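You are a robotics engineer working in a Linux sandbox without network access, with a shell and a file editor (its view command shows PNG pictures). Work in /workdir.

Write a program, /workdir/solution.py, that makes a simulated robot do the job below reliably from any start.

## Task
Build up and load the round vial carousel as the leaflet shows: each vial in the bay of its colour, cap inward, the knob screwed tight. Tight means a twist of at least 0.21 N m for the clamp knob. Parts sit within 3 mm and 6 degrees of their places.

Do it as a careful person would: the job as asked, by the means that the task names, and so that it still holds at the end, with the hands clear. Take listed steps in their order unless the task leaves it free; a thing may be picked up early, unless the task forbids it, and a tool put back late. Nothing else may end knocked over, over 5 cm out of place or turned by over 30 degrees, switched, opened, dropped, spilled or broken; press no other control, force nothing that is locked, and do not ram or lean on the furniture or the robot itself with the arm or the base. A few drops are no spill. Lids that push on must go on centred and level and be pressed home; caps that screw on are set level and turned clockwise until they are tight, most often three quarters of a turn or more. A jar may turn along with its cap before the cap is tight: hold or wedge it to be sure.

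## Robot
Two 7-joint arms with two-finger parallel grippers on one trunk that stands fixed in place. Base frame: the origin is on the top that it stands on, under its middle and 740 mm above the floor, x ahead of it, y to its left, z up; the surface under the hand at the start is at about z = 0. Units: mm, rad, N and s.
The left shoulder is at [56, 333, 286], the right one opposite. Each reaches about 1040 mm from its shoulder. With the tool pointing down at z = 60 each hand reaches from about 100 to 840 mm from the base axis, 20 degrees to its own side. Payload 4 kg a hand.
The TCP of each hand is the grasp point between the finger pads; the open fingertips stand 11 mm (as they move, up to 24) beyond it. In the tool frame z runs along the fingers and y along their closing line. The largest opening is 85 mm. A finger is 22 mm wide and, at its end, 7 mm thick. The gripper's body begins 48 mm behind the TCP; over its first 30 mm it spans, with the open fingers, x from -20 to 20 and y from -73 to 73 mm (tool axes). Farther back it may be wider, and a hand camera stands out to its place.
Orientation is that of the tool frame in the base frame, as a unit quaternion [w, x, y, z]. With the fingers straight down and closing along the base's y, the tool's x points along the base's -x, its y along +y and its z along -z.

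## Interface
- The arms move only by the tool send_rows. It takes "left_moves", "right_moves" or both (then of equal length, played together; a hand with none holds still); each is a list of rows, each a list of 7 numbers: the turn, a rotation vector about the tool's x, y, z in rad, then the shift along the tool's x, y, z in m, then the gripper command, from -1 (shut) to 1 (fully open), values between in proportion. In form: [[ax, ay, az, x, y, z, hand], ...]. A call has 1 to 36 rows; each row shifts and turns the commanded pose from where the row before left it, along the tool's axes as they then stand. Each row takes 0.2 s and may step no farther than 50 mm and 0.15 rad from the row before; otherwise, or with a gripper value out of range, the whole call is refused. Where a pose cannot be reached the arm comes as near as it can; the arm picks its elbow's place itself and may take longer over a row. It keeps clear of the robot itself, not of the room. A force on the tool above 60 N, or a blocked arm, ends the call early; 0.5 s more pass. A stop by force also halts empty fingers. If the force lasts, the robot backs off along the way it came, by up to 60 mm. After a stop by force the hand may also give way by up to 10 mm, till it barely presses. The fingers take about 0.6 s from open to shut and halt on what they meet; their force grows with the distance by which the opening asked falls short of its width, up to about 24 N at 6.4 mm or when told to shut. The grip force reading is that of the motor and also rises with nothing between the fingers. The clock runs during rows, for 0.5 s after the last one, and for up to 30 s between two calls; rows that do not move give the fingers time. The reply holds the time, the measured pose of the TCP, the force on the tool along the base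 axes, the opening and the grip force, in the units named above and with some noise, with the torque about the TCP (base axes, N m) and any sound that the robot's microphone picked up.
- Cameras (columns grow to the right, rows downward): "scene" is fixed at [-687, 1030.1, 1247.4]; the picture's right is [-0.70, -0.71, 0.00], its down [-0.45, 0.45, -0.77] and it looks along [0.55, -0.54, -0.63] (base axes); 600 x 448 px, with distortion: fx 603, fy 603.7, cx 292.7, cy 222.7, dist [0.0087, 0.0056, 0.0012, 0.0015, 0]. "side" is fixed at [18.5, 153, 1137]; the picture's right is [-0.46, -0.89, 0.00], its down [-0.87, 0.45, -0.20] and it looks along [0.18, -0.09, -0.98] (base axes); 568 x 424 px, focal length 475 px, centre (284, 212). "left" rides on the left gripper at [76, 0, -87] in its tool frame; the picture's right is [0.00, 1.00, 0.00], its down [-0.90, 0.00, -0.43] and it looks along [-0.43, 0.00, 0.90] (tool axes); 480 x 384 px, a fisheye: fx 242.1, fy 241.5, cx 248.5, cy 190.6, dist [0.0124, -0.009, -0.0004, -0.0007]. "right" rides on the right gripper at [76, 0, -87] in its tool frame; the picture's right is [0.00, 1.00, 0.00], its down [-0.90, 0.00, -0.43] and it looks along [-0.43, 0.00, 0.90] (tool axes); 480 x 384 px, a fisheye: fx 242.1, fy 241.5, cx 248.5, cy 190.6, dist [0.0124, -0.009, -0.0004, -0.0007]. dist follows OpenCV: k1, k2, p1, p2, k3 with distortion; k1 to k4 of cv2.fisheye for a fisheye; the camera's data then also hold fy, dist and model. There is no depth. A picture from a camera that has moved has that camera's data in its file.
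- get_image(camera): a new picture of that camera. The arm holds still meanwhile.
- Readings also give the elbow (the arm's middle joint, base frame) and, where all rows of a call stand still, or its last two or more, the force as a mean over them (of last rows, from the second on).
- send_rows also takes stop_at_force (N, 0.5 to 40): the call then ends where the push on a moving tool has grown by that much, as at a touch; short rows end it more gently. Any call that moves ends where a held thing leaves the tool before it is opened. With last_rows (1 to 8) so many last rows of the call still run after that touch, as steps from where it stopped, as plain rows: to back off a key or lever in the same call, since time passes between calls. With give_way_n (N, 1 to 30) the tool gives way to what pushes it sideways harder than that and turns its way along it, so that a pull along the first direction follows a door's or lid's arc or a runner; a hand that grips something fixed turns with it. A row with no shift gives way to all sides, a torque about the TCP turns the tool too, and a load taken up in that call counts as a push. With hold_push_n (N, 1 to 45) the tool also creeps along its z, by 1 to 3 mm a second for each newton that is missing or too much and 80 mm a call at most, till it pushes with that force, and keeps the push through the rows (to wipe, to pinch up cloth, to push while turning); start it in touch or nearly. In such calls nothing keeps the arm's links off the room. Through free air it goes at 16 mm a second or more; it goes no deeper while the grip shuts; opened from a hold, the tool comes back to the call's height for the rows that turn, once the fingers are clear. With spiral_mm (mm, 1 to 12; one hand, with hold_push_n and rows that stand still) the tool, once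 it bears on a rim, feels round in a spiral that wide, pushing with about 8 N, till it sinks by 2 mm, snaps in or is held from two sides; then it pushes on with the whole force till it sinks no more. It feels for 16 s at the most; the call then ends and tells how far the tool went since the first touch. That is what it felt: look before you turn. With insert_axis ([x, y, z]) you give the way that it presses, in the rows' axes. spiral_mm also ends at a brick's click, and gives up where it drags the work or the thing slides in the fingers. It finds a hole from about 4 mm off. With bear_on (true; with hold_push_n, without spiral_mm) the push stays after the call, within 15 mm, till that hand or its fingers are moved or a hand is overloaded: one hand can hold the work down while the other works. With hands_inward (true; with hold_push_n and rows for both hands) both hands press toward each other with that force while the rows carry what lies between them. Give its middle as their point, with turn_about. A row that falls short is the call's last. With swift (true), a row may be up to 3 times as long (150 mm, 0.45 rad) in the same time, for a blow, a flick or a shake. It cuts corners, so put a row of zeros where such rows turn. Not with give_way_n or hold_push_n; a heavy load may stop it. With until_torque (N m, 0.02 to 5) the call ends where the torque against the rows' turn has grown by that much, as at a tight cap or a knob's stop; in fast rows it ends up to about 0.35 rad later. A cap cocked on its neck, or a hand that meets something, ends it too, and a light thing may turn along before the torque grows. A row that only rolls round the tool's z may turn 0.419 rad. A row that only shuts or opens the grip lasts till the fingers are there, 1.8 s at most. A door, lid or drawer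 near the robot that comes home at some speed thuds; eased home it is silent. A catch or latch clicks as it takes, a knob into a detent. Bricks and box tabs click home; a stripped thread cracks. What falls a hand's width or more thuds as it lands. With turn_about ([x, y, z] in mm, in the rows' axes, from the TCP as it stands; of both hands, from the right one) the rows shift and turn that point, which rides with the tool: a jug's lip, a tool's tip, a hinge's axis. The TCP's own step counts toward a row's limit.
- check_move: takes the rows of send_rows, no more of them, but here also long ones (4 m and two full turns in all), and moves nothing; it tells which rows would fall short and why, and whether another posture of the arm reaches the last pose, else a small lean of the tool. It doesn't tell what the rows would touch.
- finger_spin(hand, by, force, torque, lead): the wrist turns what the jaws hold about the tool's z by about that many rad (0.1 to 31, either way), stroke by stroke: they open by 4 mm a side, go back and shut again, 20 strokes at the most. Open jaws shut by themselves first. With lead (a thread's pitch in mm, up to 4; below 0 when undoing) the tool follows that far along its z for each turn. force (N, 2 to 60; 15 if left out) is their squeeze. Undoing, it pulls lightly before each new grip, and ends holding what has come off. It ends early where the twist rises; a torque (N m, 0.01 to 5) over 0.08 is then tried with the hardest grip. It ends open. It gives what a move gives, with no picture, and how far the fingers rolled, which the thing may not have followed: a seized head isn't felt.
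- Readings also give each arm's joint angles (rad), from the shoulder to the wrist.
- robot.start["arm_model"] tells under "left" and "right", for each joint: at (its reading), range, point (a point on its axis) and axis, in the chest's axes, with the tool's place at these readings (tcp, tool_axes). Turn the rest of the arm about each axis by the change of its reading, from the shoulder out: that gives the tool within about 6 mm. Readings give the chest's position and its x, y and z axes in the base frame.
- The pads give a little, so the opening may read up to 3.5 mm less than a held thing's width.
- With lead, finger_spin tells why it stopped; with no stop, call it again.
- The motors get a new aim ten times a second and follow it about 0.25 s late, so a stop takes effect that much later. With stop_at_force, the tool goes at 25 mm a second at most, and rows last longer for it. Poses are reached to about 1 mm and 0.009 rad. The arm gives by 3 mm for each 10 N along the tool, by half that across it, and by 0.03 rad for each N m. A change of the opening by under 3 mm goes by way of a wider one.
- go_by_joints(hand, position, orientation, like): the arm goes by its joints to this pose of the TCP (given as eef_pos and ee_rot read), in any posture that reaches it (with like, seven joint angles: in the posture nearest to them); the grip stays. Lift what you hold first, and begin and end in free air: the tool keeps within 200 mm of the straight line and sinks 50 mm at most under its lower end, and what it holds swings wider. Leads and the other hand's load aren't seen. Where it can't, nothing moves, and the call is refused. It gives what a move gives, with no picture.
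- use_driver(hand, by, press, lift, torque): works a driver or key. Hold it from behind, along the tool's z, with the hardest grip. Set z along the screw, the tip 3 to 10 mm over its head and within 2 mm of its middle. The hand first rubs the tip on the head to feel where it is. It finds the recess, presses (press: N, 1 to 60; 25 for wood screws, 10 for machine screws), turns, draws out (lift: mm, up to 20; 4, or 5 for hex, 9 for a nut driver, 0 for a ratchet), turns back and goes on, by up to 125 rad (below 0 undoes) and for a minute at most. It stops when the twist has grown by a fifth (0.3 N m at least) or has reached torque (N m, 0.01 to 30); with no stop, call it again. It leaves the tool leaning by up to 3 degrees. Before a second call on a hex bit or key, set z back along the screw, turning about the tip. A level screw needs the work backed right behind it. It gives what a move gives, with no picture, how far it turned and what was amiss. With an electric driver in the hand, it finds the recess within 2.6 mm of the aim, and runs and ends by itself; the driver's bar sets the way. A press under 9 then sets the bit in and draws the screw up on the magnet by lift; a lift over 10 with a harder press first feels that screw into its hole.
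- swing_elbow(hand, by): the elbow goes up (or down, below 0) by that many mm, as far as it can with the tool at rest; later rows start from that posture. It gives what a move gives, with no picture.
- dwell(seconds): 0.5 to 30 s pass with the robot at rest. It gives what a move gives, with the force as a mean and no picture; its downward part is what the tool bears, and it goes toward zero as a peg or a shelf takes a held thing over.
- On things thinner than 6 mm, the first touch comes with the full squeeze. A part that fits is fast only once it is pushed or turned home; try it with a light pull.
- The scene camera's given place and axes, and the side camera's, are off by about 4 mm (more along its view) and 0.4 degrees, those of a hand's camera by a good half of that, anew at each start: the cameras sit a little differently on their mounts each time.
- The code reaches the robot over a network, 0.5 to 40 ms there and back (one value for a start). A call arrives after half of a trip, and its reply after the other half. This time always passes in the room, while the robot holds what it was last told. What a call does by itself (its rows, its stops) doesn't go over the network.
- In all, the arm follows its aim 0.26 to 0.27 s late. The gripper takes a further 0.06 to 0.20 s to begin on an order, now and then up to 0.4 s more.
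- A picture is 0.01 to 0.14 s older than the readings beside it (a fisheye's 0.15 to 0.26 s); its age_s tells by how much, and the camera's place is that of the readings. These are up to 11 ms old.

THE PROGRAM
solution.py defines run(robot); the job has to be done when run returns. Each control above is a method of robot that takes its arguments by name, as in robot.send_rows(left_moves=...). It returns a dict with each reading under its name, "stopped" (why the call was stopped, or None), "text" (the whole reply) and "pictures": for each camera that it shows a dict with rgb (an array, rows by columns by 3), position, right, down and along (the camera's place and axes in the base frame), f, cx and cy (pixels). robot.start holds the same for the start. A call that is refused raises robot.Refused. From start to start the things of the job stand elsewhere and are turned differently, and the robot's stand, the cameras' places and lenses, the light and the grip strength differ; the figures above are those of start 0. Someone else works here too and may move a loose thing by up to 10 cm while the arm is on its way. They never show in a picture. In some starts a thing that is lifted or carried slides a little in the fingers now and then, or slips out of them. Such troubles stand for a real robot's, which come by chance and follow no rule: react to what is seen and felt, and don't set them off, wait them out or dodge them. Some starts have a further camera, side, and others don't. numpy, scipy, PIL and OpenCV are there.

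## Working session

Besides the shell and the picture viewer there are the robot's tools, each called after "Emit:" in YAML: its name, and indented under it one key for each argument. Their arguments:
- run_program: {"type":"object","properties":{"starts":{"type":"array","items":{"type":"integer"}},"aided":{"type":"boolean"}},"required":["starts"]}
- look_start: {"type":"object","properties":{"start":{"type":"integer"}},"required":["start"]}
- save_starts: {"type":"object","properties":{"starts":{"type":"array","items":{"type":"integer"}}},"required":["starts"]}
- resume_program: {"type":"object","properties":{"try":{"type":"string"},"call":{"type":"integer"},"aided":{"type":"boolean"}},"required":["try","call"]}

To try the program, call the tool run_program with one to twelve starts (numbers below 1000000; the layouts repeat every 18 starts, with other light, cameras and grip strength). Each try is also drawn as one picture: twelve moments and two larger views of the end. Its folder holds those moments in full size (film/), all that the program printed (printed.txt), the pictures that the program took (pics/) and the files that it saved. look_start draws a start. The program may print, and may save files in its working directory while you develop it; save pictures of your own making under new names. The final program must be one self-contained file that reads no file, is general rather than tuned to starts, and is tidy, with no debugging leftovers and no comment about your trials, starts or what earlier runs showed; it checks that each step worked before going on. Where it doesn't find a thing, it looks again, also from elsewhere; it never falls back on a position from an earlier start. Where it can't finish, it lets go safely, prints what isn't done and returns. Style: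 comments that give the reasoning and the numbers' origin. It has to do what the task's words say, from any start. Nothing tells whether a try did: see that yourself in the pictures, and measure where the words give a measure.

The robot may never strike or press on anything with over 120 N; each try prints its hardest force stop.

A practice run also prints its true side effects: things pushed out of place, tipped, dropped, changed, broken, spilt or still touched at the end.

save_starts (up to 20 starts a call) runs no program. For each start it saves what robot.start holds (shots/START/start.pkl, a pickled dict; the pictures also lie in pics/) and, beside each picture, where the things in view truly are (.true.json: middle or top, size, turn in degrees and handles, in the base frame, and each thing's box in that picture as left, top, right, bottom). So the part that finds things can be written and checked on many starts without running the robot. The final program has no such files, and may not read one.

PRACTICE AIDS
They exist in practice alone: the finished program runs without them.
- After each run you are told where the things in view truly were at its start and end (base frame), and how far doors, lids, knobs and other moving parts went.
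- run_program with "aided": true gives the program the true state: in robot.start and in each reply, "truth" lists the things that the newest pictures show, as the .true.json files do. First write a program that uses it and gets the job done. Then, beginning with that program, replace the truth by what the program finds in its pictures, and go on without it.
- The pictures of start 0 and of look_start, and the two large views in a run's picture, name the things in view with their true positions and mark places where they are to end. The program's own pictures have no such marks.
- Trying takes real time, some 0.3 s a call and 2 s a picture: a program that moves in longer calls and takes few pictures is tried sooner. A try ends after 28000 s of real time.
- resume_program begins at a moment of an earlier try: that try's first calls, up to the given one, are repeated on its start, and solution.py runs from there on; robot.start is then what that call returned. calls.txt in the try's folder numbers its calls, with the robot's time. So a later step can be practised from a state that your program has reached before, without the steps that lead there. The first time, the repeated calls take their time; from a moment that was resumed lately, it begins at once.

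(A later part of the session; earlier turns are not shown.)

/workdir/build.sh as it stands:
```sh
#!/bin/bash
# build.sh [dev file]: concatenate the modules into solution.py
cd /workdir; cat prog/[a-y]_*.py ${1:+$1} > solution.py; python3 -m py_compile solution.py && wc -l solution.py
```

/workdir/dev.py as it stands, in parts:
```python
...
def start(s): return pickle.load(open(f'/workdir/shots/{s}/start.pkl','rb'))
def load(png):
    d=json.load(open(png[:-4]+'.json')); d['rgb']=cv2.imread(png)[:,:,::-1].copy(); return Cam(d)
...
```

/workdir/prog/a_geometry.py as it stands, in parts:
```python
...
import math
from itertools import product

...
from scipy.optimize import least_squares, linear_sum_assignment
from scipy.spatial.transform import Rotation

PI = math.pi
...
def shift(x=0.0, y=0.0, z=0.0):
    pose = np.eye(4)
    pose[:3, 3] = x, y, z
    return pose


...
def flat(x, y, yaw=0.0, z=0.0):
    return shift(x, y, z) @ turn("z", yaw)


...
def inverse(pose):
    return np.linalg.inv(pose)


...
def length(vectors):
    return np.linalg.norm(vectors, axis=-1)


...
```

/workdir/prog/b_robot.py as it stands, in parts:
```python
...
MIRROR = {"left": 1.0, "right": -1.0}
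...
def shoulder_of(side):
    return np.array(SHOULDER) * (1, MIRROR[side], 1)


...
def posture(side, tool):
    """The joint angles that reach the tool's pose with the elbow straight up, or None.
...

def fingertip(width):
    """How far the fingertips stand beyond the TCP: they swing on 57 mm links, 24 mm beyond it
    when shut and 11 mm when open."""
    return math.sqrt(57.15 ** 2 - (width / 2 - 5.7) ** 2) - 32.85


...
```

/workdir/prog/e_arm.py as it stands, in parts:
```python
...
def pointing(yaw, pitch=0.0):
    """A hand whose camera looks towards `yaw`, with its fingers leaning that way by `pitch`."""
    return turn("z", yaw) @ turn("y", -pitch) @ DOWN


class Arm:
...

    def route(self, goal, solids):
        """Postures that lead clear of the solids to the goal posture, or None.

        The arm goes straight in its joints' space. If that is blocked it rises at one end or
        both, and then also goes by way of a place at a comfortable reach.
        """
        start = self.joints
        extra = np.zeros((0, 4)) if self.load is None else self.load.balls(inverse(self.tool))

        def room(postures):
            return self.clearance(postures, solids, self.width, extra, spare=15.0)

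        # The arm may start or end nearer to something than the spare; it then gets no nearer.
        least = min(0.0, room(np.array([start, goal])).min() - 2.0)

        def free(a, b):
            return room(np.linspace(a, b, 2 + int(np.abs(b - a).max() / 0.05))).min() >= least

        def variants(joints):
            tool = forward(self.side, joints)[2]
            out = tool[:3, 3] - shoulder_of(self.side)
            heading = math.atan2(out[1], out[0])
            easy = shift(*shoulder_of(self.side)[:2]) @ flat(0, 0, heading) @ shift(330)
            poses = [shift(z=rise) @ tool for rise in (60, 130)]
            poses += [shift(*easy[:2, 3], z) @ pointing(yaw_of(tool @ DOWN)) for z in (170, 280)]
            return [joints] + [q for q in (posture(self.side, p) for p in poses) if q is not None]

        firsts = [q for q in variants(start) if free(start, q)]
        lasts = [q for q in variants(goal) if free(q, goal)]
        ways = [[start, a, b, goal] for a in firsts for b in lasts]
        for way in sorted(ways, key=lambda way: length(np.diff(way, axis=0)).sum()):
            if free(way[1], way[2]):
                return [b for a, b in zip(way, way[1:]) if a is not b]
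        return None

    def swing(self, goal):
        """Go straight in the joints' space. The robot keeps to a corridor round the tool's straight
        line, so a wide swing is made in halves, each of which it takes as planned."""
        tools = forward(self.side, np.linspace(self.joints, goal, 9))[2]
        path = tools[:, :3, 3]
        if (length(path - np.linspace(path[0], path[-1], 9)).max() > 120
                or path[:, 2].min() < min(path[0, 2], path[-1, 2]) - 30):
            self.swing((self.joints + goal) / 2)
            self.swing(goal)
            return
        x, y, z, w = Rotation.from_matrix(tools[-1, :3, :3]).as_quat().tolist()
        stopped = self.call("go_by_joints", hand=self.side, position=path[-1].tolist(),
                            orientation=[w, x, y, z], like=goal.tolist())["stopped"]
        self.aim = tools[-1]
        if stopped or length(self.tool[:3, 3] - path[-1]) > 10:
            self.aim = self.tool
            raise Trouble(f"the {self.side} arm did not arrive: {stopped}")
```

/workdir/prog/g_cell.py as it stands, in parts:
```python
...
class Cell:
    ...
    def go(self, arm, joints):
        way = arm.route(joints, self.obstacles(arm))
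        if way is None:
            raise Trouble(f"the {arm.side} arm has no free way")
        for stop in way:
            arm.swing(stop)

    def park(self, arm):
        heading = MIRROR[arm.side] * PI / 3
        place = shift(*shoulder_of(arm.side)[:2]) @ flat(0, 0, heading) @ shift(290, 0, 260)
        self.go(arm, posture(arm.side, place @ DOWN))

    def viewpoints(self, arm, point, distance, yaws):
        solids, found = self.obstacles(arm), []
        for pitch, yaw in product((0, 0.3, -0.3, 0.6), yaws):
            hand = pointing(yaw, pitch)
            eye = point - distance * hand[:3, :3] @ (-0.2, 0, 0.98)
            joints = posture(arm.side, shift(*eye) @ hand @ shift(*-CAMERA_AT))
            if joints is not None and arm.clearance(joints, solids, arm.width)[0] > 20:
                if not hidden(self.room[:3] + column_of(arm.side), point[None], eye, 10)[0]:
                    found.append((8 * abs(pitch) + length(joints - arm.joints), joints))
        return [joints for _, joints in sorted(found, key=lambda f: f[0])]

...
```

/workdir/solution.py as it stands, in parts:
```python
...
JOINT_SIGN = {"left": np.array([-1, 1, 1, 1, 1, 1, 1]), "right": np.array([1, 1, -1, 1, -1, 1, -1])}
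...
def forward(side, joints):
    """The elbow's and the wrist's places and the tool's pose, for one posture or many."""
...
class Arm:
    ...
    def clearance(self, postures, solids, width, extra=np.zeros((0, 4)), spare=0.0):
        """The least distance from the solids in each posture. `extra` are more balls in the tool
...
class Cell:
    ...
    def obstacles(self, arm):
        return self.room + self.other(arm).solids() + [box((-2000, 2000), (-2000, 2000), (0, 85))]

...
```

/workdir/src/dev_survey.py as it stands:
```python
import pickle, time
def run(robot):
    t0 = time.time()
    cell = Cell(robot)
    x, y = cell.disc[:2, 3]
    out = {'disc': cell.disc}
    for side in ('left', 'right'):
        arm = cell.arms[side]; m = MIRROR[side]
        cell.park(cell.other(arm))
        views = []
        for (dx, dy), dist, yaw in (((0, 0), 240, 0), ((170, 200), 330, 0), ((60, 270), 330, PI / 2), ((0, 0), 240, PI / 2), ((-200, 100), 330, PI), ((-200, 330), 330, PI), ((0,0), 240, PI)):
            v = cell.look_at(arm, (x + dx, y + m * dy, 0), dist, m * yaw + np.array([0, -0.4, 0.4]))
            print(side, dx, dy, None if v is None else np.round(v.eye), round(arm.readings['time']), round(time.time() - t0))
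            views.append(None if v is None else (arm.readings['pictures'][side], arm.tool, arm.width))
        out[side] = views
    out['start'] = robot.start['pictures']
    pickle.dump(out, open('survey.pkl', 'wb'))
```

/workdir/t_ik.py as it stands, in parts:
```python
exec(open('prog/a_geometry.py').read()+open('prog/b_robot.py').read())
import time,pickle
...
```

Emit:
run_program:
  starts: [0,12,3]

```text
start 0: the program crashed; ended at 0 s after 0 calls; force stops 0; side effects: none; picture: runs/014_start0/film.png
truly, at the start (base frame, mm): bay fin middle [232.0, 361.0, 22.0], turned -91.0 degrees; bay fin middle [266.0, 360.0, 22.0], turned -91.0 degrees; bay fin middle [300.0, 360.0, 22.0], turned -91.0 degrees; bay fin middle [334.0, 360.0, 22.0], turned -91.0 degrees; bay fin middle [368.0, 359.0, 22.0], turned -91.0 degrees; bay fin middle [402.0, 359.0, 22.0], turned -91.0 degrees; bay fin middle [436.0, 358.0, 22.0], turned -91.0 degrees; bay fin middle [470.0, 358.0, 22.0], turned -91.0 degrees; end stop middle [159.0, 86.0, 17.0], turned 151.0 degrees; end stop middle [330.0, 270.0, 17.0], turned 22.0 degrees; end stop middle [583.0, 383.0, 17.0], turned 68.0 degrees; end stop middle [144.0, 258.0, 17.0], turned 120.0 degrees; orange cap vial middle [272.0, -244.0, 27.0], turned 156.0 degrees; purple cap vial middle [179.0, -202.0, 27.0], turned -24.0 degrees; teal cap vial middle [318.0, -264.0, 27.0], turned 156.0 degrees; pink cap vial middle [225.0, -222.0, 27.0], turned -24.0 degrees
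truly, at the end (base frame, mm): bay fin middle [232.0, 361.0, 22.0], turned -91.0 degrees; bay fin middle [266.0, 360.0, 22.0], turned -91.0 degrees; bay fin middle [300.0, 360.0, 22.0], turned -91.0 degrees; bay fin middle [334.0, 360.0, 22.0], turned -91.0 degrees; bay fin middle [368.0, 359.0, 22.0], turned -91.0 degrees; bay fin middle [402.0, 359.0, 22.0], turned -91.0 degrees; bay fin middle [436.0, 358.0, 22.0], turned -91.0 degrees; bay fin middle [470.0, 358.0, 22.0], turned -91.0 degrees; end stop middle [159.0, 86.0, 17.0], turned 151.0 degrees; end stop middle [330.0, 270.0, 17.0], turned 22.0 degrees; end stop middle [583.0, 383.0, 17.0], turned 68.0 degrees; end stop middle [144.0, 258.0, 17.0], turned 120.0 degrees; orange cap vial middle [272.0, -244.0, 27.0], turned 156.0 degrees; purple cap vial middle [179.0, -202.0, 27.0], turned -24.0 degrees; teal cap vial middle [318.0, -264.0, 27.0], turned 156.0 degrees; pink cap vial middle [225.0, -222.0, 27.0], turned -24.0 degrees
Traceback (most recent call last):
  File "solution.py", line 812, in run
    cell.park(cell.other(arm))
    ~~~~~~~~~^^^^^^^^^^^^^^^^^
  File "solution.py", line 781, in park
    self.go(arm, posture(arm.side, place @ DOWN))
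    ~~~~~~~^^^^^^^^^^^^^^^^^^^^^^^^^^^^^^^^^^^^^^
  File "solution.py", line 772, in go
    way = arm.route(joints, self.obstacles(arm))
  File "solution.py", line 633, in route
    least = min(0.0, room(np.array([start, goal])).min() - 2.0)
                          ~~~~~~~~^^^^^^^^^^^^^^^
ValueError: setting an array element with a sequence. The requested array has an inhomogeneous shape after 1 dimensions. The detected shape was (2,) + inhomogeneous part.

start 12: the program crashed; ended at 0 s after 0 calls; force stops 0; side effects: none; picture: runs/014_start12/film.png
truly, at the start (base frame, mm): bay fin middle [220.0, 737.0, 22.0], turned -92.0 degrees; bay fin middle [254.0, 735.0, 22.0], turned -92.0 degrees; bay fin middle [288.0, 734.0, 22.0], turned -92.0 degrees; bay fin middle [322.0, 733.0, 22.0], turned -92.0 degrees; bay fin middle [356.0, 731.0, 22.0], turned -92.0 degrees; bay fin middle [390.0, 730.0, 22.0], turned -92.0 degrees; bay fin middle [424.0, 729.0, 22.0], turned -92.0 degrees; bay fin middle [458.0, 727.0, 22.0], turned -92.0 degrees; end stop middle [84.0, 757.0, 17.0], turned 42.0 degrees; end stop middle [184.0, 451.0, 17.0], turned -177.0 degrees; end stop middle [163.0, 615.0, 17.0], turned 180.0 degrees; end stop middle [226.0, 654.0, 17.0], turned 95.0 degrees; orange cap vial middle [245.0, 124.0, 27.0], turned 165.0 degrees; purple cap vial middle [146.0, 150.0, 27.0], turned -15.0 degrees; teal cap vial middle [293.0, 111.0, 27.0], turned 165.0 degrees; pink cap vial middle [195.0, 137.0, 27.0], turned -15.0 degrees
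truly, at the end (base frame, mm): bay fin middle [220.0, 737.0, 22.0], turned -92.0 degrees; bay fin middle [254.0, 735.0, 22.0], turned -92.0 degrees; bay fin middle [288.0, 734.0, 22.0], turned -92.0 degrees; bay fin middle [322.0, 733.0, 22.0], turned -92.0 degrees; bay fin middle [356.0, 731.0, 22.0], turned -92.0 degrees; bay fin middle [390.0, 730.0, 22.0], turned -92.0 degrees; bay fin middle [424.0, 729.0, 22.0], turned -92.0 degrees; bay fin middle [458.0, 727.0, 22.0], turned -92.0 degrees; end stop middle [84.0, 757.0, 17.0], turned 42.0 degrees; end stop middle [184.0, 451.0, 17.0], turned -177.0 degrees; end stop middle [163.0, 615.0, 17.0], turned 180.0 degrees; end stop middle [226.0, 654.0, 17.0], turned 95.0 degrees; orange cap vial middle [245.0, 124.0, 27.0], turned 165.0 degrees; purple cap vial middle [146.0, 150.0, 27.0], turned -15.0 degrees; teal cap vial middle [293.0, 111.0, 27.0], turned 165.0 degrees; pink cap vial middle [195.0, 137.0, 27.0], turned -15.0 degrees
Traceback (most recent call last):
  File "solution.py", line 812, in run
    cell.park(cell.other(arm))
    ~~~~~~~~~^^^^^^^^^^^^^^^^^
  File "solution.py", line 781, in park
    self.go(arm, posture(arm.side, place @ DOWN))
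    ~~~~~~~^^^^^^^^^^^^^^^^^^^^^^^^^^^^^^^^^^^^^^
  File "solution.py", line 772, in go
    way = arm.route(joints, self.obstacles(arm))
  File "solution.py", line 633, in route
    least = min(0.0, room(np.array([start, goal])).min() - 2.0)
                          ~~~~~~~~^^^^^^^^^^^^^^^
ValueError: setting an array element with a sequence. The requested array has an inhomogeneous shape after 1 dimensions. The detected shape was (2,) + inhomogeneous part.

start 3: the program crashed; ended at 0 s after 0 calls; force stops 0; side effects: none; picture: runs/014_start3/film.png
truly, at the start (base frame, mm): bay fin middle [233.0, 406.0, 22.0], turned -90.0 degrees; bay fin middle [267.0, 406.0, 22.0], turned -90.0 degrees; bay fin middle [301.0, 406.0, 22.0], turned -90.0 degrees; bay fin middle [335.0, 406.0, 22.0], turned -90.0 degrees; bay fin middle [369.0, 406.0, 22.0], turned -90.0 degrees; bay fin middle [403.0, 406.0, 22.0], turned -90.0 degrees; bay fin middle [437.0, 406.0, 22.0], turned -90.0 degrees; bay fin middle [471.0, 406.0, 22.0], turned -90.0 degrees; end stop middle [83.0, 63.0, 17.0], turned -48.0 degrees; end stop middle [44.0, 198.0, 17.0], turned 113.0 degrees; end stop middle [617.0, 399.0, 17.0], turned -92.0 degrees; end stop middle [452.0, 311.0, 17.0], turned -119.0 degrees; orange cap vial middle [337.0, -190.0, 27.0], turned 170.0 degrees; purple cap vial middle [237.0, -172.0, 27.0], turned -10.0 degrees; teal cap vial middle [386.0, -199.0, 27.0], turned 170.0 degrees; pink cap vial middle [286.0, -181.0, 27.0], turned -10.0 degrees
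truly, at the end (base frame, mm): bay fin middle [233.0, 406.0, 22.0], turned -90.0 degrees; bay fin middle [267.0, 406.0, 22.0], turned -90.0 degrees; bay fin middle [301.0, 406.0, 22.0], turned -90.0 degrees; bay fin middle [335.0, 406.0, 22.0], turned -90.0 degrees; bay fin middle [369.0, 406.0, 22.0], turned -90.0 degrees; bay fin middle [403.0, 406.0, 22.0], turned -90.0 degrees; bay fin middle [437.0, 406.0, 22.0], turned -90.0 degrees; bay fin middle [471.0, 406.0, 22.0], turned -90.0 degrees; end stop middle [83.0, 63.0, 17.0], turned -48.0 degrees; end stop middle [44.0, 198.0, 17.0], turned 113.0 degrees; end stop middle [617.0, 399.0, 17.0], turned -92.0 degrees; end stop middle [452.0, 311.0, 17.0], turned -119.0 degrees; orange cap vial middle [337.0, -190.0, 27.0], turned 170.0 degrees; purple cap vial middle [237.0, -172.0, 27.0], turned -10.0 degrees; teal cap vial middle [386.0, -199.0, 27.0], turned 170.0 degrees; pink cap vial middle [286.0, -181.0, 27.0], turned -10.0 degrees
Traceback (most recent call last):
  File "solution.py", line 812, in run
    cell.park(cell.other(arm))
    ~~~~~~~~~^^^^^^^^^^^^^^^^^
  File "solution.py", line 781, in park
    self.go(arm, posture(arm.side, place @ DOWN))
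    ~~~~~~~^^^^^^^^^^^^^^^^^^^^^^^^^^^^^^^^^^^^^^
  File "solution.py", line 772, in go
    way = arm.route(joints, self.obstacles(arm))
  File "solution.py", line 633, in route
    least = min(0.0, room(np.array([start, goal])).min() - 2.0)
                          ~~~~~~~~^^^^^^^^^^^^^^^
ValueError: setting an array element with a sequence. The requested array has an inhomogeneous shape after 1 dimensions. The detected shape was (2,) + inhomogeneous part.
```

```bash
ls /workdir/runs
```

```text
002_start0
003_start0
004_start0
005_start0
006_start0
007_start0
008_start0
009_start0
010_start0
011_start0
012_start0
013_start0
014_start0
014_start12
014_start3
```

```bash
cd /workdir; cat > t_park.py <<'EOF'
import glob,pickle,time
exec(''.join(open(f).read() for f in sorted(glob.glob('prog/[a-y]_*.py'))))
np.set_printoptions(precision=2,suppress=True)
for side in MIRROR:
    heading = MIRROR[side] * PI / 3
    for r in (290,330):
      place = shift(*shoulder_of(side)[:2]) @ flat(0, 0, heading) @ shift(r, 0, 260)
      for yaw in (0,1.57,3.14,-1.57):
        print(side,r,yaw,posture(side, place @ pointing(yaw)))
for s in range(0,18,3):
    st=pickle.load(open(f'shots/{s}/start.pkl','rb')); print(st['left_joint angles'],st['right_joint angles'],st['left_eef_pos'],st['right_eef_pos'])
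print([ (j['at'],j['range']) for j in st['arm_model']['left']['joints']] if 'joints' in st['arm_model']['left'] else st['arm_model']['left'])
EOF
python3 t_park.py
```

```text
left 290 0 None
left 290 1.57 [-1.05  0.02  0.    2.01  0.    1.12  1.58]
left 290 3.14 [-1.05  0.02  0.    2.01  0.    1.12  0.01]
left 290 -1.57 [-1.05  0.02  0.    2.01  0.    1.12 -1.57]
left 330 0 None
left 330 1.57 [-1.05  0.11  0.    1.9   0.    1.13  1.57]
left 330 3.14 [-1.05  0.11  0.    1.9   0.    1.13  0.  ]
left 330 -1.57 [-1.05  0.11  0.    1.9   0.    1.13 -1.57]
right 290 0 None
right 290 1.57 [-1.05  0.02 -0.    2.01 -0.    1.12 -1.57]
right 290 3.14 [-1.05  0.02 -0.    2.01 -0.    1.12  0.  ]
right 290 -1.57 [-1.05  0.02 -0.    2.01 -0.    1.12  1.58]
right 330 0 None
right 330 1.57 [-1.05  0.11 -0.    1.9  -0.    1.13 -1.57]
right 330 3.14 [-1.05  0.11 -0.    1.9  -0.    1.13  0.  ]
right 330 -1.57 [-1.05  0.11 -0.    1.9  -0.    1.13  1.57]
[-0.935, 0.572, -1.543, 1.599, 0.574, 1.531, 2.513] [0.745, 0.361, -0.054, 1.518, 0.019, 1.262, 2.34] [434.3, 327.1, 324.8] [375.9, -13.0, 274.5]
[0.562, 0.4, 1.126, 1.529, -0.361, 1.44, -2.562] [0.749, 0.377, -0.051, 1.559, 0.019, 1.206, 2.339] [471.9, 413.3, 318.9] [376.0, -12.5, 255.6]
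[-1.049, 0.546, -1.564, 1.669, 0.55, 1.482, 2.574] [0.707, 0.346, -0.084, 1.546, 0.03, 1.25, 2.346] [417.6, 348.1, 314.8] [375.5, -24.0, 273.5]
[0.642, 0.304, 1.068, 1.644, -0.272, 1.356, -2.676] [0.86, 0.426, -0.009, 1.237, 0.003, 1.478, 2.272] [447.4, 390.1, 307.4] [373.9, 41.8, 330.9]
[-1.492, 0.089, 0.084, 1.679, -0.007, 1.374, -1.564] [0.888, 0.417, 0.066, 1.386, -0.028, 1.34, 2.32] [62.0, 676.3, 333.8] [375.3, 27.8, 288.8]
[-0.178, 0.099, 0.302, 1.618, -0.03, 1.429, -2.658] [0.794, 0.415, -0.037, 1.506, 0.016, 1.22, 2.307] [380.3, 482.2, 350.6] [376.2, 10.7, 253.4]
{'at': [-0.17872, 0.09879, 0.30194, 1.61809, -0.02967, 1.42925, -2.65849], 'range': [[-3.05433, 3.05433], [-2.19911, 2.19911], [-3.05433, 3.05433], [0.03491, 2.53073], [-3.05433, 3.05433], [-2.04204, 2.04204], [-3.05433, 3.05433]], 'point': [[60.0, 330.0, -128.3], [59.0, 335.3, 0.0], [78.3, 345.3, 209.4], [101.7, 343.3, 418.6], [287.3, 433.6, 388.9], [380.3, 482.1, 374.0], [380.3, 482.0, 206.5]], 'axis': [[0.0, 0.0, -1.0], [-0.1778, 0.9841, 0.0], [0.0971, 0.0175, 0.9951], [-0.4609, 0.887, 0.0293], [0.8765, 0.4602, -0.1412], [-0.4648, 0.8854, -0.0001], [-0.0001, -0.0001, -1.0]], 'slides': [False, False, False, False, False, False, False], 'tcp': [380.3, 482.0, 64.5], 'tool_axes': [[-1.0, -0.0003, 0.0001], [-0.0003, 1.0, -0.0001], [-0.0001, -0.0001, -1.0]]}
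```

```bash
cd /workdir; python3 - <<'EOF'
s=open('prog/g_cell.py').read()
a=s.index('        heading = MIRROR[arm.side] * PI / 3'); b=s.index('    def viewpoints')
s=s[:a]+'''        """Stand the arm upright and turned 60 degrees outwards, with its hand 260 mm high."""
        joints = np.array([MIRROR[arm.side] * PI / 3, 0.05, 0, 2.0, 0, 1.09, 0]) * JOINT_SIGN[arm.side]
        joints[6] = np.clip(arm.joints[6], -2.5, 2.5)
        if np.abs(joints - arm.joints).max() > 0.15:
            self.go(arm, joints)

'''+s[b:]
open('prog/g_cell.py','w').write(s)
EOF
cat > mock.py <<'EOF'
"""Kinematic stand-in for the robot, to catch crashes before a real try."""
import pickle,numpy as np
class Mock:
    class Refused(Exception): pass
    def __init__(s,G,start):
        s.G=G; s.start=pickle.load(open(f'/workdir/shots/{start}/start.pkl','rb')); s.r=dict(s.start); s.t=0
    def set(s,side,q):
        T=s.G['forward'](side,q)[2]; x,y,z,w=s.G['Rotation'].from_matrix(T[:3,:3]).as_quat()
        s.r.update({side+'_eef_pos':T[:3,3].tolist(),side+'_ee_rot':[w,x,y,z],side+'_joint angles':list(q),'stopped':None,'time':s.t})
        return dict(s.r)
    def go_by_joints(s,hand,position,orientation,like):
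        s.t+=np.abs(np.array(like)-s.r[hand+'_joint angles']).max()/0.37+1
        print('   go',hand,np.round(position),np.round(like,2))
        return s.set(hand,np.array(like))
    def get_image(s,camera): return dict(s.r)
EOF
./build.sh src/dev_survey.py; cat > t_mock.py <<'EOF'
import sys,os; from mock import Mock
G={}; exec(open('/workdir/solution.py').read(),G); os.chdir('/workdir/tmp')
for s in map(int,sys.argv[1:]): print('start',s); G['run'](Mock(G,s))
EOF
python3 t_mock.py 0 12
```

```text
822 solution.py
start 0
   go right [ 433. -378.  268.] [-0.15  0.21 -0.03  1.76  0.01  1.18  2.34]
   go right [ 211. -590.  252.] [-1.05  0.05 -0.    2.   -0.    1.09  2.34]
   go left [379.  62. 148.] [0.7  0.44 0.   1.85 0.   0.85 2.45]
left 0 0 [358. 326. 411.] 12 1
   go left [530. 266. 236.] [0.13 0.45 0.   1.51 0.   1.18 2.61]
left 170 200 [358. 326. 411.] 15 1
   go left [415. 341. 236.] [-0.03  0.19  0.    1.89  0.    1.06  2.01]
left 60 270 [358. 326. 411.] 17 1
   go left [362.  88. 148.] [0.67 0.39 0.   1.94 0.   0.81 1.3 ]
left 0 0 [358. 326. 411.] 20 1
   go left [142. 166. 236.] [ 1.1  -0.22  0.    2.29  0.    1.07 -0.7 ]
left -200 100 [358. 326. 411.] 27 1
   go left [207. 369. 229.] [-0.02 -0.06  0.    2.25  0.13  1.23  0.36]
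left -200 330 [358. 326. 411.] 31 1
   go left [325.  73. 148.] [ 0.77  0.36  0.    2.    0.    0.78 -0.37]
left 0 0 [358. 326. 411.] 34 1Traceback (most recent call last):
  File "/workdir/t_mock.py", line 3, in <module>
    for s in map(int,sys.argv[1:]): print('start',s); G['run'](Mock(G,s))
                                                      ~~~~~~~~^^^^^^^^^^^
  File "<string>", line 814, in run
  File "<string>", line 783, in park
  File "<string>", line 774, in go
Trouble: the left arm has no free way
```

```bash
cd /workdir; cat > t_dbg.py <<'EOF'
import sys,os; from mock import Mock
exec(open('/workdir/solution.py').read()); np.set_printoptions(precision=1,suppress=True)
m=Mock(globals(),0); m.set('right',np.array([-1.05,0.05,0,2,0,1.09,2.34])); m.set('left',np.array([0.77,0.36,0,2,0,0.78,-0.37])); m.start=m.r
c=Cell(m); a=c.arms['left']
goal=np.array([-1.05,0.05,0,2,0,1.09,-0.37])
P=np.linspace(a.joints,goal,12)
for i,s in enumerate(c.obstacles(a)[:8]+c.obstacles(a)[-1:]): print(i,a.clearance(P,[s],85,spare=15))
print(forward('left',P)[2][:,:3,3])
EOF
python3 t_dbg.py
```

```text
0 [239.3 234.4 229.1 223.6 217.8 211.7 205.4 198.8 191.9 184.8 177.4 169.8]
1 [206.9 234.4 229.1 223.6 217.8 211.7 205.4 198.8 191.9 184.8 177.4 169.8]
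2 [192.2 218.6 229.1 223.6 217.8 211.7 205.4 198.8 191.9 184.8 177.4 169.8]
3 [120.9 131.2 141.4 151.5 161.4 171.1 180.6 190.  191.9 184.8 177.4 169.8]
4 [239.3 234.4 229.1 223.6 217.8 211.7 205.4 198.8 191.9 184.8 177.4 169.8]
5 [239.3 234.4 229.1 192.9 138.1  74.1  13.5 -30.1 -11.7  30.7  79.6 122.8]
6 [204.4 182.8 165.9 158.8 161.9 168.4 180.4 198.8 191.9 184.8 177.4 169.8]
7 [239.3 234.4 229.1 223.6 217.8 211.7 205.4 198.8 191.9 184.8 177.4 169.8]
8 [ 35.9  46.2  56.4  66.5  76.4  86.1  95.6 105.  114.2 123.2 131.9 140.5]
[[325.   71.6 147.1]
 [359.9 121.6 157.4]
 [385.4 176.1 167.6]
 [401.  233.3 177.7]
 [406.5 291.4 187.6]
 [402.  348.6 197.3]
 [388.1 403.3 206.9]
 [365.4 453.8 216.2]
 [335.  498.8 225.4]
 [298.1 537.1 234.4]
 [256.  567.8 243.2]
 [210.4 590.2 251.7]]
```

```bash
cd /workdir; python3 - <<'EOF'
s=open('prog/e_arm.py').read()
a=s.index('    def route(self'); b=s.index('    def swing(self')
s=s[:a]+'''    def route(self, goal, solids):
        """Postures that lead clear of the solids to the goal posture, or None.

        The arm goes straight in its joints' space. If that is blocked it takes the shortest way
        over a few stops: higher up at either end, or with the arm drawn in.
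        """
        start = self.joints
        extra = np.zeros((0, 4)) if self.load is None else self.load.balls(inverse(self.tool))

        def room(postures):
            return self.clearance(postures, solids, self.width, extra, spare=15.0)

        # The arm may start or end nearer to something than the spare; it then gets no nearer.
        least = min(0.0, room(np.array([start, goal])).min() - 2.0)

        def free(a, b):
            return room(np.linspace(a, b, 2 + int(np.abs(b - a).max() / 0.05))).min() >= least

        if free(start, goal):
            return [goal]
        stops = [start, goal]
        for joints in (start, goal):
            _, wrist, tool = forward(self.side, joints)
            out = wrist - shoulder_of(self.side)
            stops += [posture(self.side, shift(z=rise) @ tool) for rise in (60, 130)]
            stops += [drawn_in(self.side, math.atan2(out[1], out[0]), joints[6], bend) for bend in (1.7, 2.2)]
        stops = [joints for joints in stops if joints is not None]
        costs = np.zeros((len(stops), len(stops)))
        for i, j in combinations(range(len(stops)), 2):
            if free(stops[i], stops[j]):
                costs[i, j] = 0.3 + length(stops[i] - stops[j])
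        before = dijkstra(costs, directed=False, indices=1, return_predecessors=True)[1]
        way, at = [], 0
        while before[at] >= 0:
            at = before[at]
            way.append(stops[at])
        return way or None

'''+s[b:]
open('prog/e_arm.py','w').write(s)
s=open('prog/a_geometry.py').read()
s=s.replace("from itertools import product","from itertools import combinations, product").replace("from scipy.spatial.transform","from scipy.sparse.csgraph import dijkstra\nfrom scipy.spatial.transform")
open('prog/a_geometry.py','w').write(s)
s=open('prog/b_robot.py').read()
s=s.replace('''def fingertip(width):''','''def drawn_in(side, heading, roll, bend=2.0):
    """The posture with the upper arm upright and the fingers down, 250 to 310 mm from its base."""
    joints = np.array([heading, 0.03, 0, bend, 0, PI - 0.03 - bend, 0]) * JOINT_SIGN[side]
    joints[6] = np.clip(roll, -2.8, 2.8)
    return joints


def fingertip(width):''')
open('prog/b_robot.py','w').write(s)
s=open('prog/g_cell.py').read()
a=s.index('        joints = np.array([MIRROR[arm.side] * PI / 3'); b=s.index('        if np.abs(joints - arm.joints)')
s=s[:a]+'        joints = drawn_in(arm.side, MIRROR[arm.side] * PI / 3, arm.joints[6])\n'+s[b:]
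open('prog/g_cell.py','w').write(s)
EOF
./build.sh src/dev_survey.py; python3 t_mock.py 0 12; python3 t_mock.py 1 2 3 4 5 6 7 8 9 10 11 13 14 15 16 17 | grep -v "^   go" | grep -E "None|start|Error|free"
```

```text
832 solution.py
start 0
   go right [ 430. -378.  272.] [-0.15  0.2  -0.03  1.76  0.01  1.19  2.34]
   go right [ 208. -585.  258.] [-1.05  0.03 -0.    2.   -0.    1.11  2.34]
   go left [379.  62. 148.] [0.7  0.44 0.   1.85 0.   0.85 2.45]
left 0 0 [358. 326. 411.] 12 1
   go left [530. 266. 236.] [0.13 0.45 0.   1.51 0.   1.18 2.61]
left 170 200 [358. 326. 411.] 15 1
   go left [415. 341. 236.] [-0.03  0.19  0.    1.89  0.    1.06  2.01]
left 60 270 [358. 326. 411.] 17 1
   go left [362.  88. 148.] [0.67 0.39 0.   1.94 0.   0.81 1.3 ]
left 0 0 [358. 326. 411.] 20 1
   go left [142. 166. 236.] [ 1.1  -0.22  0.    2.29  0.    1.07 -0.7 ]
left -200 100 [358. 326. 411.] 27 1
   go left [207. 369. 229.] [-0.02 -0.06  0.    2.25  0.13  1.23  0.36]
left -200 330 [358. 326. 411.] 31 1
   go left [325.  73. 148.] [ 0.77  0.36  0.    2.    0.    0.78 -0.37]
left 0 0 [358. 326. 411.] 34 1
   go left [247. 148. 204.] [ 0.77  0.03  0.    2.2   0.    0.91 -0.37]
   go left [208. 585. 258.] [-1.05  0.03  0.    2.    0.    1.11 -0.37]
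   go right [ 465. -362.  220.] [-0.08  0.32 -0.    1.77 -0.    1.05  2.3 ]
   go right [379.  62. 148.] [ 0.89  0.61 -0.    1.54 -0.    0.99  2.26]
right 0 0 [301. -14. 362.] 49 1
   go right [ 530. -142.  236.] [ 0.38  0.52 -0.    1.39 -0.    1.23  2.36]
right 170 200 [301. -14. 362.] 51 1
   go right [ 415. -217.  236.] [ 0.31  0.23 -0.    1.84 -0.    1.07  1.67]
right 60 270 [301. -14. 362.] 54 1
   go right [362.  36. 148.] [ 0.88  0.55 -0.    1.65 -0.    0.94  1.09]
right 0 0 [301. -14. 362.] 57 1
   go right [142. -42. 236.] [ 1.29  0.07 -0.    2.04 -0.    1.04 -0.89]
right -200 100 [301. -14. 362.] 63 1
   go right [ 207. -245.  229.] [ 0.48  0.01 -0.    2.18 -0.02  1.25 -0.07]
right -200 330 [301. -14. 362.] 66 1
   go right [325.  51. 148.] [ 0.96  0.53 -0.    1.69 -0.    0.92 -0.56]
right 0 0 [301. -14. 362.] 69 1
start 12
   go right [ 447. -368.  280.] [-0.08  0.22  0.03  1.69 -0.01  1.23  2.32]
   go right [ 208. -585.  258.] [-1.05  0.03 -0.    2.   -0.    1.11  2.32]
   go left [377. 453. 148.] [-0.37  0.3   0.    2.09  0.    0.75 -2.37]
left 0 0 [-13. 676. 420.] 11 1
   go left [530. 660. 236.] [-0.61  0.69  0.    1.09  0.    1.36 -2.13]
left 170 200 [-13. 676. 420.] 15 1
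   go left [407. 743. 236.] [-0.87  0.6   0.    1.25  0.    1.29  2.04]
left 60 270 [-13. 676. 420.] 27 1
   go left [351. 492. 148.] [-0.51  0.29  0.    2.11  0.    0.74  2.08]
left 0 0 [-13. 676. 420.] 31 1
   go left [142. 568. 236.] [-1.24 -0.04  0.    2.15  0.    1.04  1.64]
left -200 100 [-13. 676. 420.] 34 1
   go left [142. 798. 236.] [-1.4   0.45  0.    1.51  0.    1.18  1.8 ]
left -200 330 [-13. 676. 420.] 36 1
   go left [325. 475. 148.] [-0.5   0.23  0.    2.2   0.    0.71  0.9 ]
left 0 0 [-13. 676. 420.] 40 1
   go left [208. 585. 258.] [-1.05  0.03  0.    2.    0.    1.11  0.9 ]
right 0 0 None 42 1
   go right [ 574. -360.  269.] [-0.01  0.43 -0.    1.44  0.09  1.15  2.39]
   go right [465. 241. 229.] [ 1.03  0.84 -0.    0.87  0.19  1.19  2.46]
right 170 200 [300.  28. 376.] 50 1
   go right [415. 185. 236.] [ 0.97  0.83 -0.    0.81 -0.    1.5   1.01]
right 60 270 [300.  28. 376.] 55 1
   go right [351. 393. 133.] [ 1.14  1.14 -0.    0.53 -0.13  1.2   0.46]
right 0 0 [300.  28. 376.] 57 1
   go right [207. 341. 229.] [ 1.22  1.04 -0.    0.46 -0.3   1.63 -1.64]
right -200 100 [300.  28. 376.] 64 1
   go right [142. 138. 236.] [ 1.4   0.45 -0.    1.51 -0.    1.18 -1.8 ]
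right -200 330 [300.  28. 376.] 68 1
right 0 0 None 68 1
start 1
start 2
start 3
start 4
start 5
start 6
start 7
start 8
start 9
start 10
start 11
start 13
start 14
start 15
start 16
start 17
```

Emit:
run_program:
  starts: [0,12,3]

```text
start 0: the program ran to its end; ended at 64 s after 33 calls; force stops 0; side effects: none; picture: runs/015_start0/film.png
truly, at the start (base frame, mm): bay fin middle [232.0, 361.0, 22.0], turned -91.0 degrees; bay fin middle [266.0, 360.0, 22.0], turned -91.0 degrees; bay fin middle [300.0, 360.0, 22.0], turned -91.0 degrees; bay fin middle [334.0, 360.0, 22.0], turned -91.0 degrees; bay fin middle [368.0, 359.0, 22.0], turned -91.0 degrees; bay fin middle [402.0, 359.0, 22.0], turned -91.0 degrees; bay fin middle [436.0, 358.0, 22.0], turned -91.0 degrees; bay fin middle [470.0, 358.0, 22.0], turned -91.0 degrees; end stop middle [159.0, 86.0, 17.0], turned 151.0 degrees; end stop middle [330.0, 270.0, 17.0], turned 22.0 degrees; end stop middle [583.0, 383.0, 17.0], turned 68.0 degrees; end stop middle [144.0, 258.0, 17.0], turned 120.0 degrees; orange cap vial middle [272.0, -244.0, 27.0], turned 156.0 degrees; purple cap vial middle [179.0, -202.0, 27.0], turned -24.0 degrees; teal cap vial middle [318.0, -264.0, 27.0], turned 156.0 degrees; pink cap vial middle [225.0, -222.0, 27.0], turned -24.0 degrees
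truly, at the end (base frame, mm): bay fin middle [232.0, 361.0, 22.0], turned -91.0 degrees; bay fin middle [266.0, 360.0, 22.0], turned -91.0 degrees; bay fin middle [300.0, 360.0, 22.0], turned -91.0 degrees; bay fin middle [334.0, 360.0, 22.0], turned -91.0 degrees; bay fin middle [368.0, 359.0, 22.0], turned -91.0 degrees; bay fin middle [402.0, 359.0, 22.0], turned -91.0 degrees; bay fin middle [436.0, 358.0, 22.0], turned -91.0 degrees; bay fin middle [470.0, 358.0, 22.0], turned -91.0 degrees; end stop middle [159.0, 86.0, 17.0], turned 151.0 degrees; end stop middle [330.0, 270.0, 17.0], turned 22.0 degrees; end stop middle [583.0, 383.0, 17.0], turned 68.0 degrees; end stop middle [144.0, 258.0, 17.0], turned 120.0 degrees; orange cap vial middle [272.0, -244.0, 27.0], turned 156.0 degrees; purple cap vial middle [179.0, -202.0, 27.0], turned -24.0 degrees; teal cap vial middle [318.0, -264.0, 27.0], turned 156.0 degrees; pink cap vial middle [225.0, -222.0, 27.0], turned -24.0 degrees
left 0 0 [303.  62. 234.] 12 12
left 170 200 [460. 237. 323.] 14 16
left 60 270 [385. 271. 322.] 16 19
left 0 0 [331.  17. 234.] 19 23
left -200 100 [212. 135. 322.] 25 30
left -200 330 [296. 330. 289.] 29 34
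left 0 0 [394.  42. 234.] 32 38
right 0 0 [303.  62. 235.] 45 51
right 170 200 [ 462. -113.  324.] 47 54
right 60 270 [ 387. -148.  324.] 50 58
right 0 0 [334. 106. 234.] 52 61
right -200 100 [213. -13. 324.] 59 68
right -200 330 [ 298. -207.  290.] 62 71
right 0 0 [395.  81. 235.] 64 75

start 12: the program ran to its end; ended at 63 s after 28 calls; force stops 0; side effects: none; picture: runs/015_start12/film.png
truly, at the start (base frame, mm): bay fin middle [220.0, 737.0, 22.0], turned -92.0 degrees; bay fin middle [254.0, 735.0, 22.0], turned -92.0 degrees; bay fin middle [288.0, 734.0, 22.0], turned -92.0 degrees; bay fin middle [322.0, 733.0, 22.0], turned -92.0 degrees; bay fin middle [356.0, 731.0, 22.0], turned -92.0 degrees; bay fin middle [390.0, 730.0, 22.0], turned -92.0 degrees; bay fin middle [424.0, 729.0, 22.0], turned -92.0 degrees; bay fin middle [458.0, 727.0, 22.0], turned -92.0 degrees; end stop middle [84.0, 757.0, 17.0], turned 42.0 degrees; end stop middle [184.0, 451.0, 17.0], turned -177.0 degrees; end stop middle [163.0, 615.0, 17.0], turned 180.0 degrees; end stop middle [226.0, 654.0, 17.0], turned 95.0 degrees; orange cap vial middle [245.0, 124.0, 27.0], turned 165.0 degrees; purple cap vial middle [146.0, 150.0, 27.0], turned -15.0 degrees; teal cap vial middle [293.0, 111.0, 27.0], turned 165.0 degrees; pink cap vial middle [195.0, 137.0, 27.0], turned -15.0 degrees
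truly, at the end (base frame, mm): bay fin middle [220.0, 737.0, 22.0], turned -92.0 degrees; bay fin middle [254.0, 735.0, 22.0], turned -92.0 degrees; bay fin middle [288.0, 734.0, 22.0], turned -92.0 degrees; bay fin middle [322.0, 733.0, 22.0], turned -92.0 degrees; bay fin middle [356.0, 731.0, 22.0], turned -92.0 degrees; bay fin middle [390.0, 730.0, 22.0], turned -92.0 degrees; bay fin middle [424.0, 729.0, 22.0], turned -92.0 degrees; bay fin middle [458.0, 727.0, 22.0], turned -92.0 degrees; end stop middle [84.0, 757.0, 17.0], turned 42.0 degrees; end stop middle [184.0, 451.0, 17.0], turned -177.0 degrees; end stop middle [163.0, 615.0, 17.0], turned 180.0 degrees; end stop middle [226.0, 654.0, 17.0], turned 95.0 degrees; orange cap vial middle [245.0, 124.0, 27.0], turned 165.0 degrees; purple cap vial middle [146.0, 150.0, 27.0], turned -15.0 degrees; teal cap vial middle [293.0, 111.0, 27.0], turned 165.0 degrees; pink cap vial middle [195.0, 137.0, 27.0], turned -15.0 degrees
left 0 0 [308. 482. 234.] 10 10
left 170 200 [461. 690. 322.] 14 15
left 60 270 [437. 673. 323.] 27 26
left 0 0 [351. 416. 234.] 30 30
left -200 100 [212. 538. 323.] 32 34
left -200 330 [217. 794. 322.] 34 37
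left 0 0 [395. 444. 234.] 37 41
right 0 0 None 39 43
right 170 200 [375. 203. 290.] 46 50
right 60 270 [386. 255. 324.] 51 55
right 0 0 [351. 441. 239.] 53 58
right -200 100 [297. 304. 290.] 60 65
right -200 330 [212. 109. 324.] 63 68
right 0 0 None 63 68

start 3: the program ran to its end; ended at 73 s after 32 calls; force stops 0; side effects: none; picture: runs/015_start3/film.png
truly, at the start (base frame, mm): bay fin middle [233.0, 406.0, 22.0], turned -90.0 degrees; bay fin middle [267.0, 406.0, 22.0], turned -90.0 degrees; bay fin middle [301.0, 406.0, 22.0], turned -90.0 degrees; bay fin middle [335.0, 406.0, 22.0], turned -90.0 degrees; bay fin middle [369.0, 406.0, 22.0], turned -90.0 degrees; bay fin middle [403.0, 406.0, 22.0], turned -90.0 degrees; bay fin middle [437.0, 406.0, 22.0], turned -90.0 degrees; bay fin middle [471.0, 406.0, 22.0], turned -90.0 degrees; end stop middle [83.0, 63.0, 17.0], turned -48.0 degrees; end stop middle [44.0, 198.0, 17.0], turned 113.0 degrees; end stop middle [617.0, 399.0, 17.0], turned -92.0 degrees; end stop middle [452.0, 311.0, 17.0], turned -119.0 degrees; orange cap vial middle [337.0, -190.0, 27.0], turned 170.0 degrees; purple cap vial middle [237.0, -172.0, 27.0], turned -10.0 degrees; teal cap vial middle [386.0, -199.0, 27.0], turned 170.0 degrees; pink cap vial middle [286.0, -181.0, 27.0], turned -10.0 degrees
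truly, at the end (base frame, mm): bay fin middle [233.0, 406.0, 22.0], turned -90.0 degrees; bay fin middle [267.0, 406.0, 22.0], turned -90.0 degrees; bay fin middle [301.0, 406.0, 22.0], turned -90.0 degrees; bay fin middle [335.0, 406.0, 22.0], turned -90.0 degrees; bay fin middle [369.0, 406.0, 22.0], turned -90.0 degrees; bay fin middle [403.0, 406.0, 22.0], turned -90.0 degrees; bay fin middle [437.0, 406.0, 22.0], turned -90.0 degrees; bay fin middle [471.0, 406.0, 22.0], turned -90.0 degrees; end stop middle [83.0, 63.0, 17.0], turned -48.0 degrees; end stop middle [44.0, 198.0, 17.0], turned 113.0 degrees; end stop middle [617.0, 399.0, 17.0], turned -92.0 degrees; end stop middle [452.0, 311.0, 17.0], turned -119.0 degrees; orange cap vial middle [337.0, -190.0, 27.0], turned 170.0 degrees; purple cap vial middle [237.0, -172.0, 27.0], turned -10.0 degrees; teal cap vial middle [386.0, -199.0, 27.0], turned 170.0 degrees; pink cap vial middle [286.0, -181.0, 27.0], turned -10.0 degrees
left 0 0 [308.  92. 234.] 21 18
left 170 200 [461. 285. 322.] 24 21
left 60 270 [386. 320. 323.] 26 24
left 0 0 [332.  66. 234.] 29 28
left -200 100 [211. 185. 323.] 35 35
left -200 330 [298. 378. 289.] 39 40
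left 0 0 [396.  91. 234.] 42 44
right 0 0 [303. 112. 236.] 53 55
right 170 200 [460. -64. 324.] 56 58
right 60 270 [384. -99. 324.] 58 62
right 0 0 [332. 156. 235.] 61 65
right -200 100 [211.  36. 325.] 67 71
right -200 330 [ 296. -157.  290.] 70 75
right 0 0 [394. 130. 235.] 73 78
```

```bash
cd /workdir; for d in runs/015*; do echo $d; cat $d/printed.txt; done
```

```text
runs/015_start0
left 0 0 [303.  62. 234.] 12 12
left 170 200 [460. 237. 323.] 14 16
left 60 270 [385. 271. 322.] 16 19
left 0 0 [331.  17. 234.] 19 23
left -200 100 [212. 135. 322.] 25 30
left -200 330 [296. 330. 289.] 29 34
left 0 0 [394.  42. 234.] 32 38
right 0 0 [303.  62. 235.] 45 51
right 170 200 [ 462. -113.  324.] 47 54
right 60 270 [ 387. -148.  324.] 50 58
right 0 0 [334. 106. 234.] 52 61
right -200 100 [213. -13. 324.] 59 68
right -200 330 [ 298. -207.  290.] 62 71
right 0 0 [395.  81. 235.] 64 75
runs/015_start12
left 0 0 [308. 482. 234.] 10 10
left 170 200 [461. 690. 322.] 14 15
left 60 270 [437. 673. 323.] 27 26
left 0 0 [351. 416. 234.] 30 30
left -200 100 [212. 538. 323.] 32 34
left -200 330 [217. 794. 322.] 34 37
left 0 0 [395. 444. 234.] 37 41
right 0 0 None 39 43
right 170 200 [375. 203. 290.] 46 50
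right 60 270 [386. 255. 324.] 51 55
right 0 0 [351. 441. 239.] 53 58
right -200 100 [297. 304. 290.] 60 65
right -200 330 [212. 109. 324.] 63 68
right 0 0 None 63 68
runs/015_start3
left 0 0 [308.  92. 234.] 21 18
left 170 200 [461. 285. 322.] 24 21
left 60 270 [386. 320. 323.] 26 24
left 0 0 [332.  66. 234.] 29 28
left -200 100 [211. 185. 323.] 35 35
left -200 330 [298. 378. 289.] 39 40
left 0 0 [396.  91. 234.] 42 44
right 0 0 [303. 112. 236.] 53 55
right 170 200 [460. -64. 324.] 56 58
right 60 270 [384. -99. 324.] 58 62
right 0 0 [332. 156. 235.] 61 65
right -200 100 [211.  36. 325.] 67 71
right -200 330 [ 296. -157.  290.] 70 75
right 0 0 [394. 130. 235.] 73 78
```

```bash
cd /workdir; sed -i 's/^            print(side, dx.*$//' src/dev_survey.py; echo "    print(round(time.time() - t0))" >> src/dev_survey.py; ./build.sh src/dev_survey.py; ls runs/015_start0
```

```text
833 solution.py
calls.txt
film
film.png
pics
printed.txt
solution.py
survey.pkl
```

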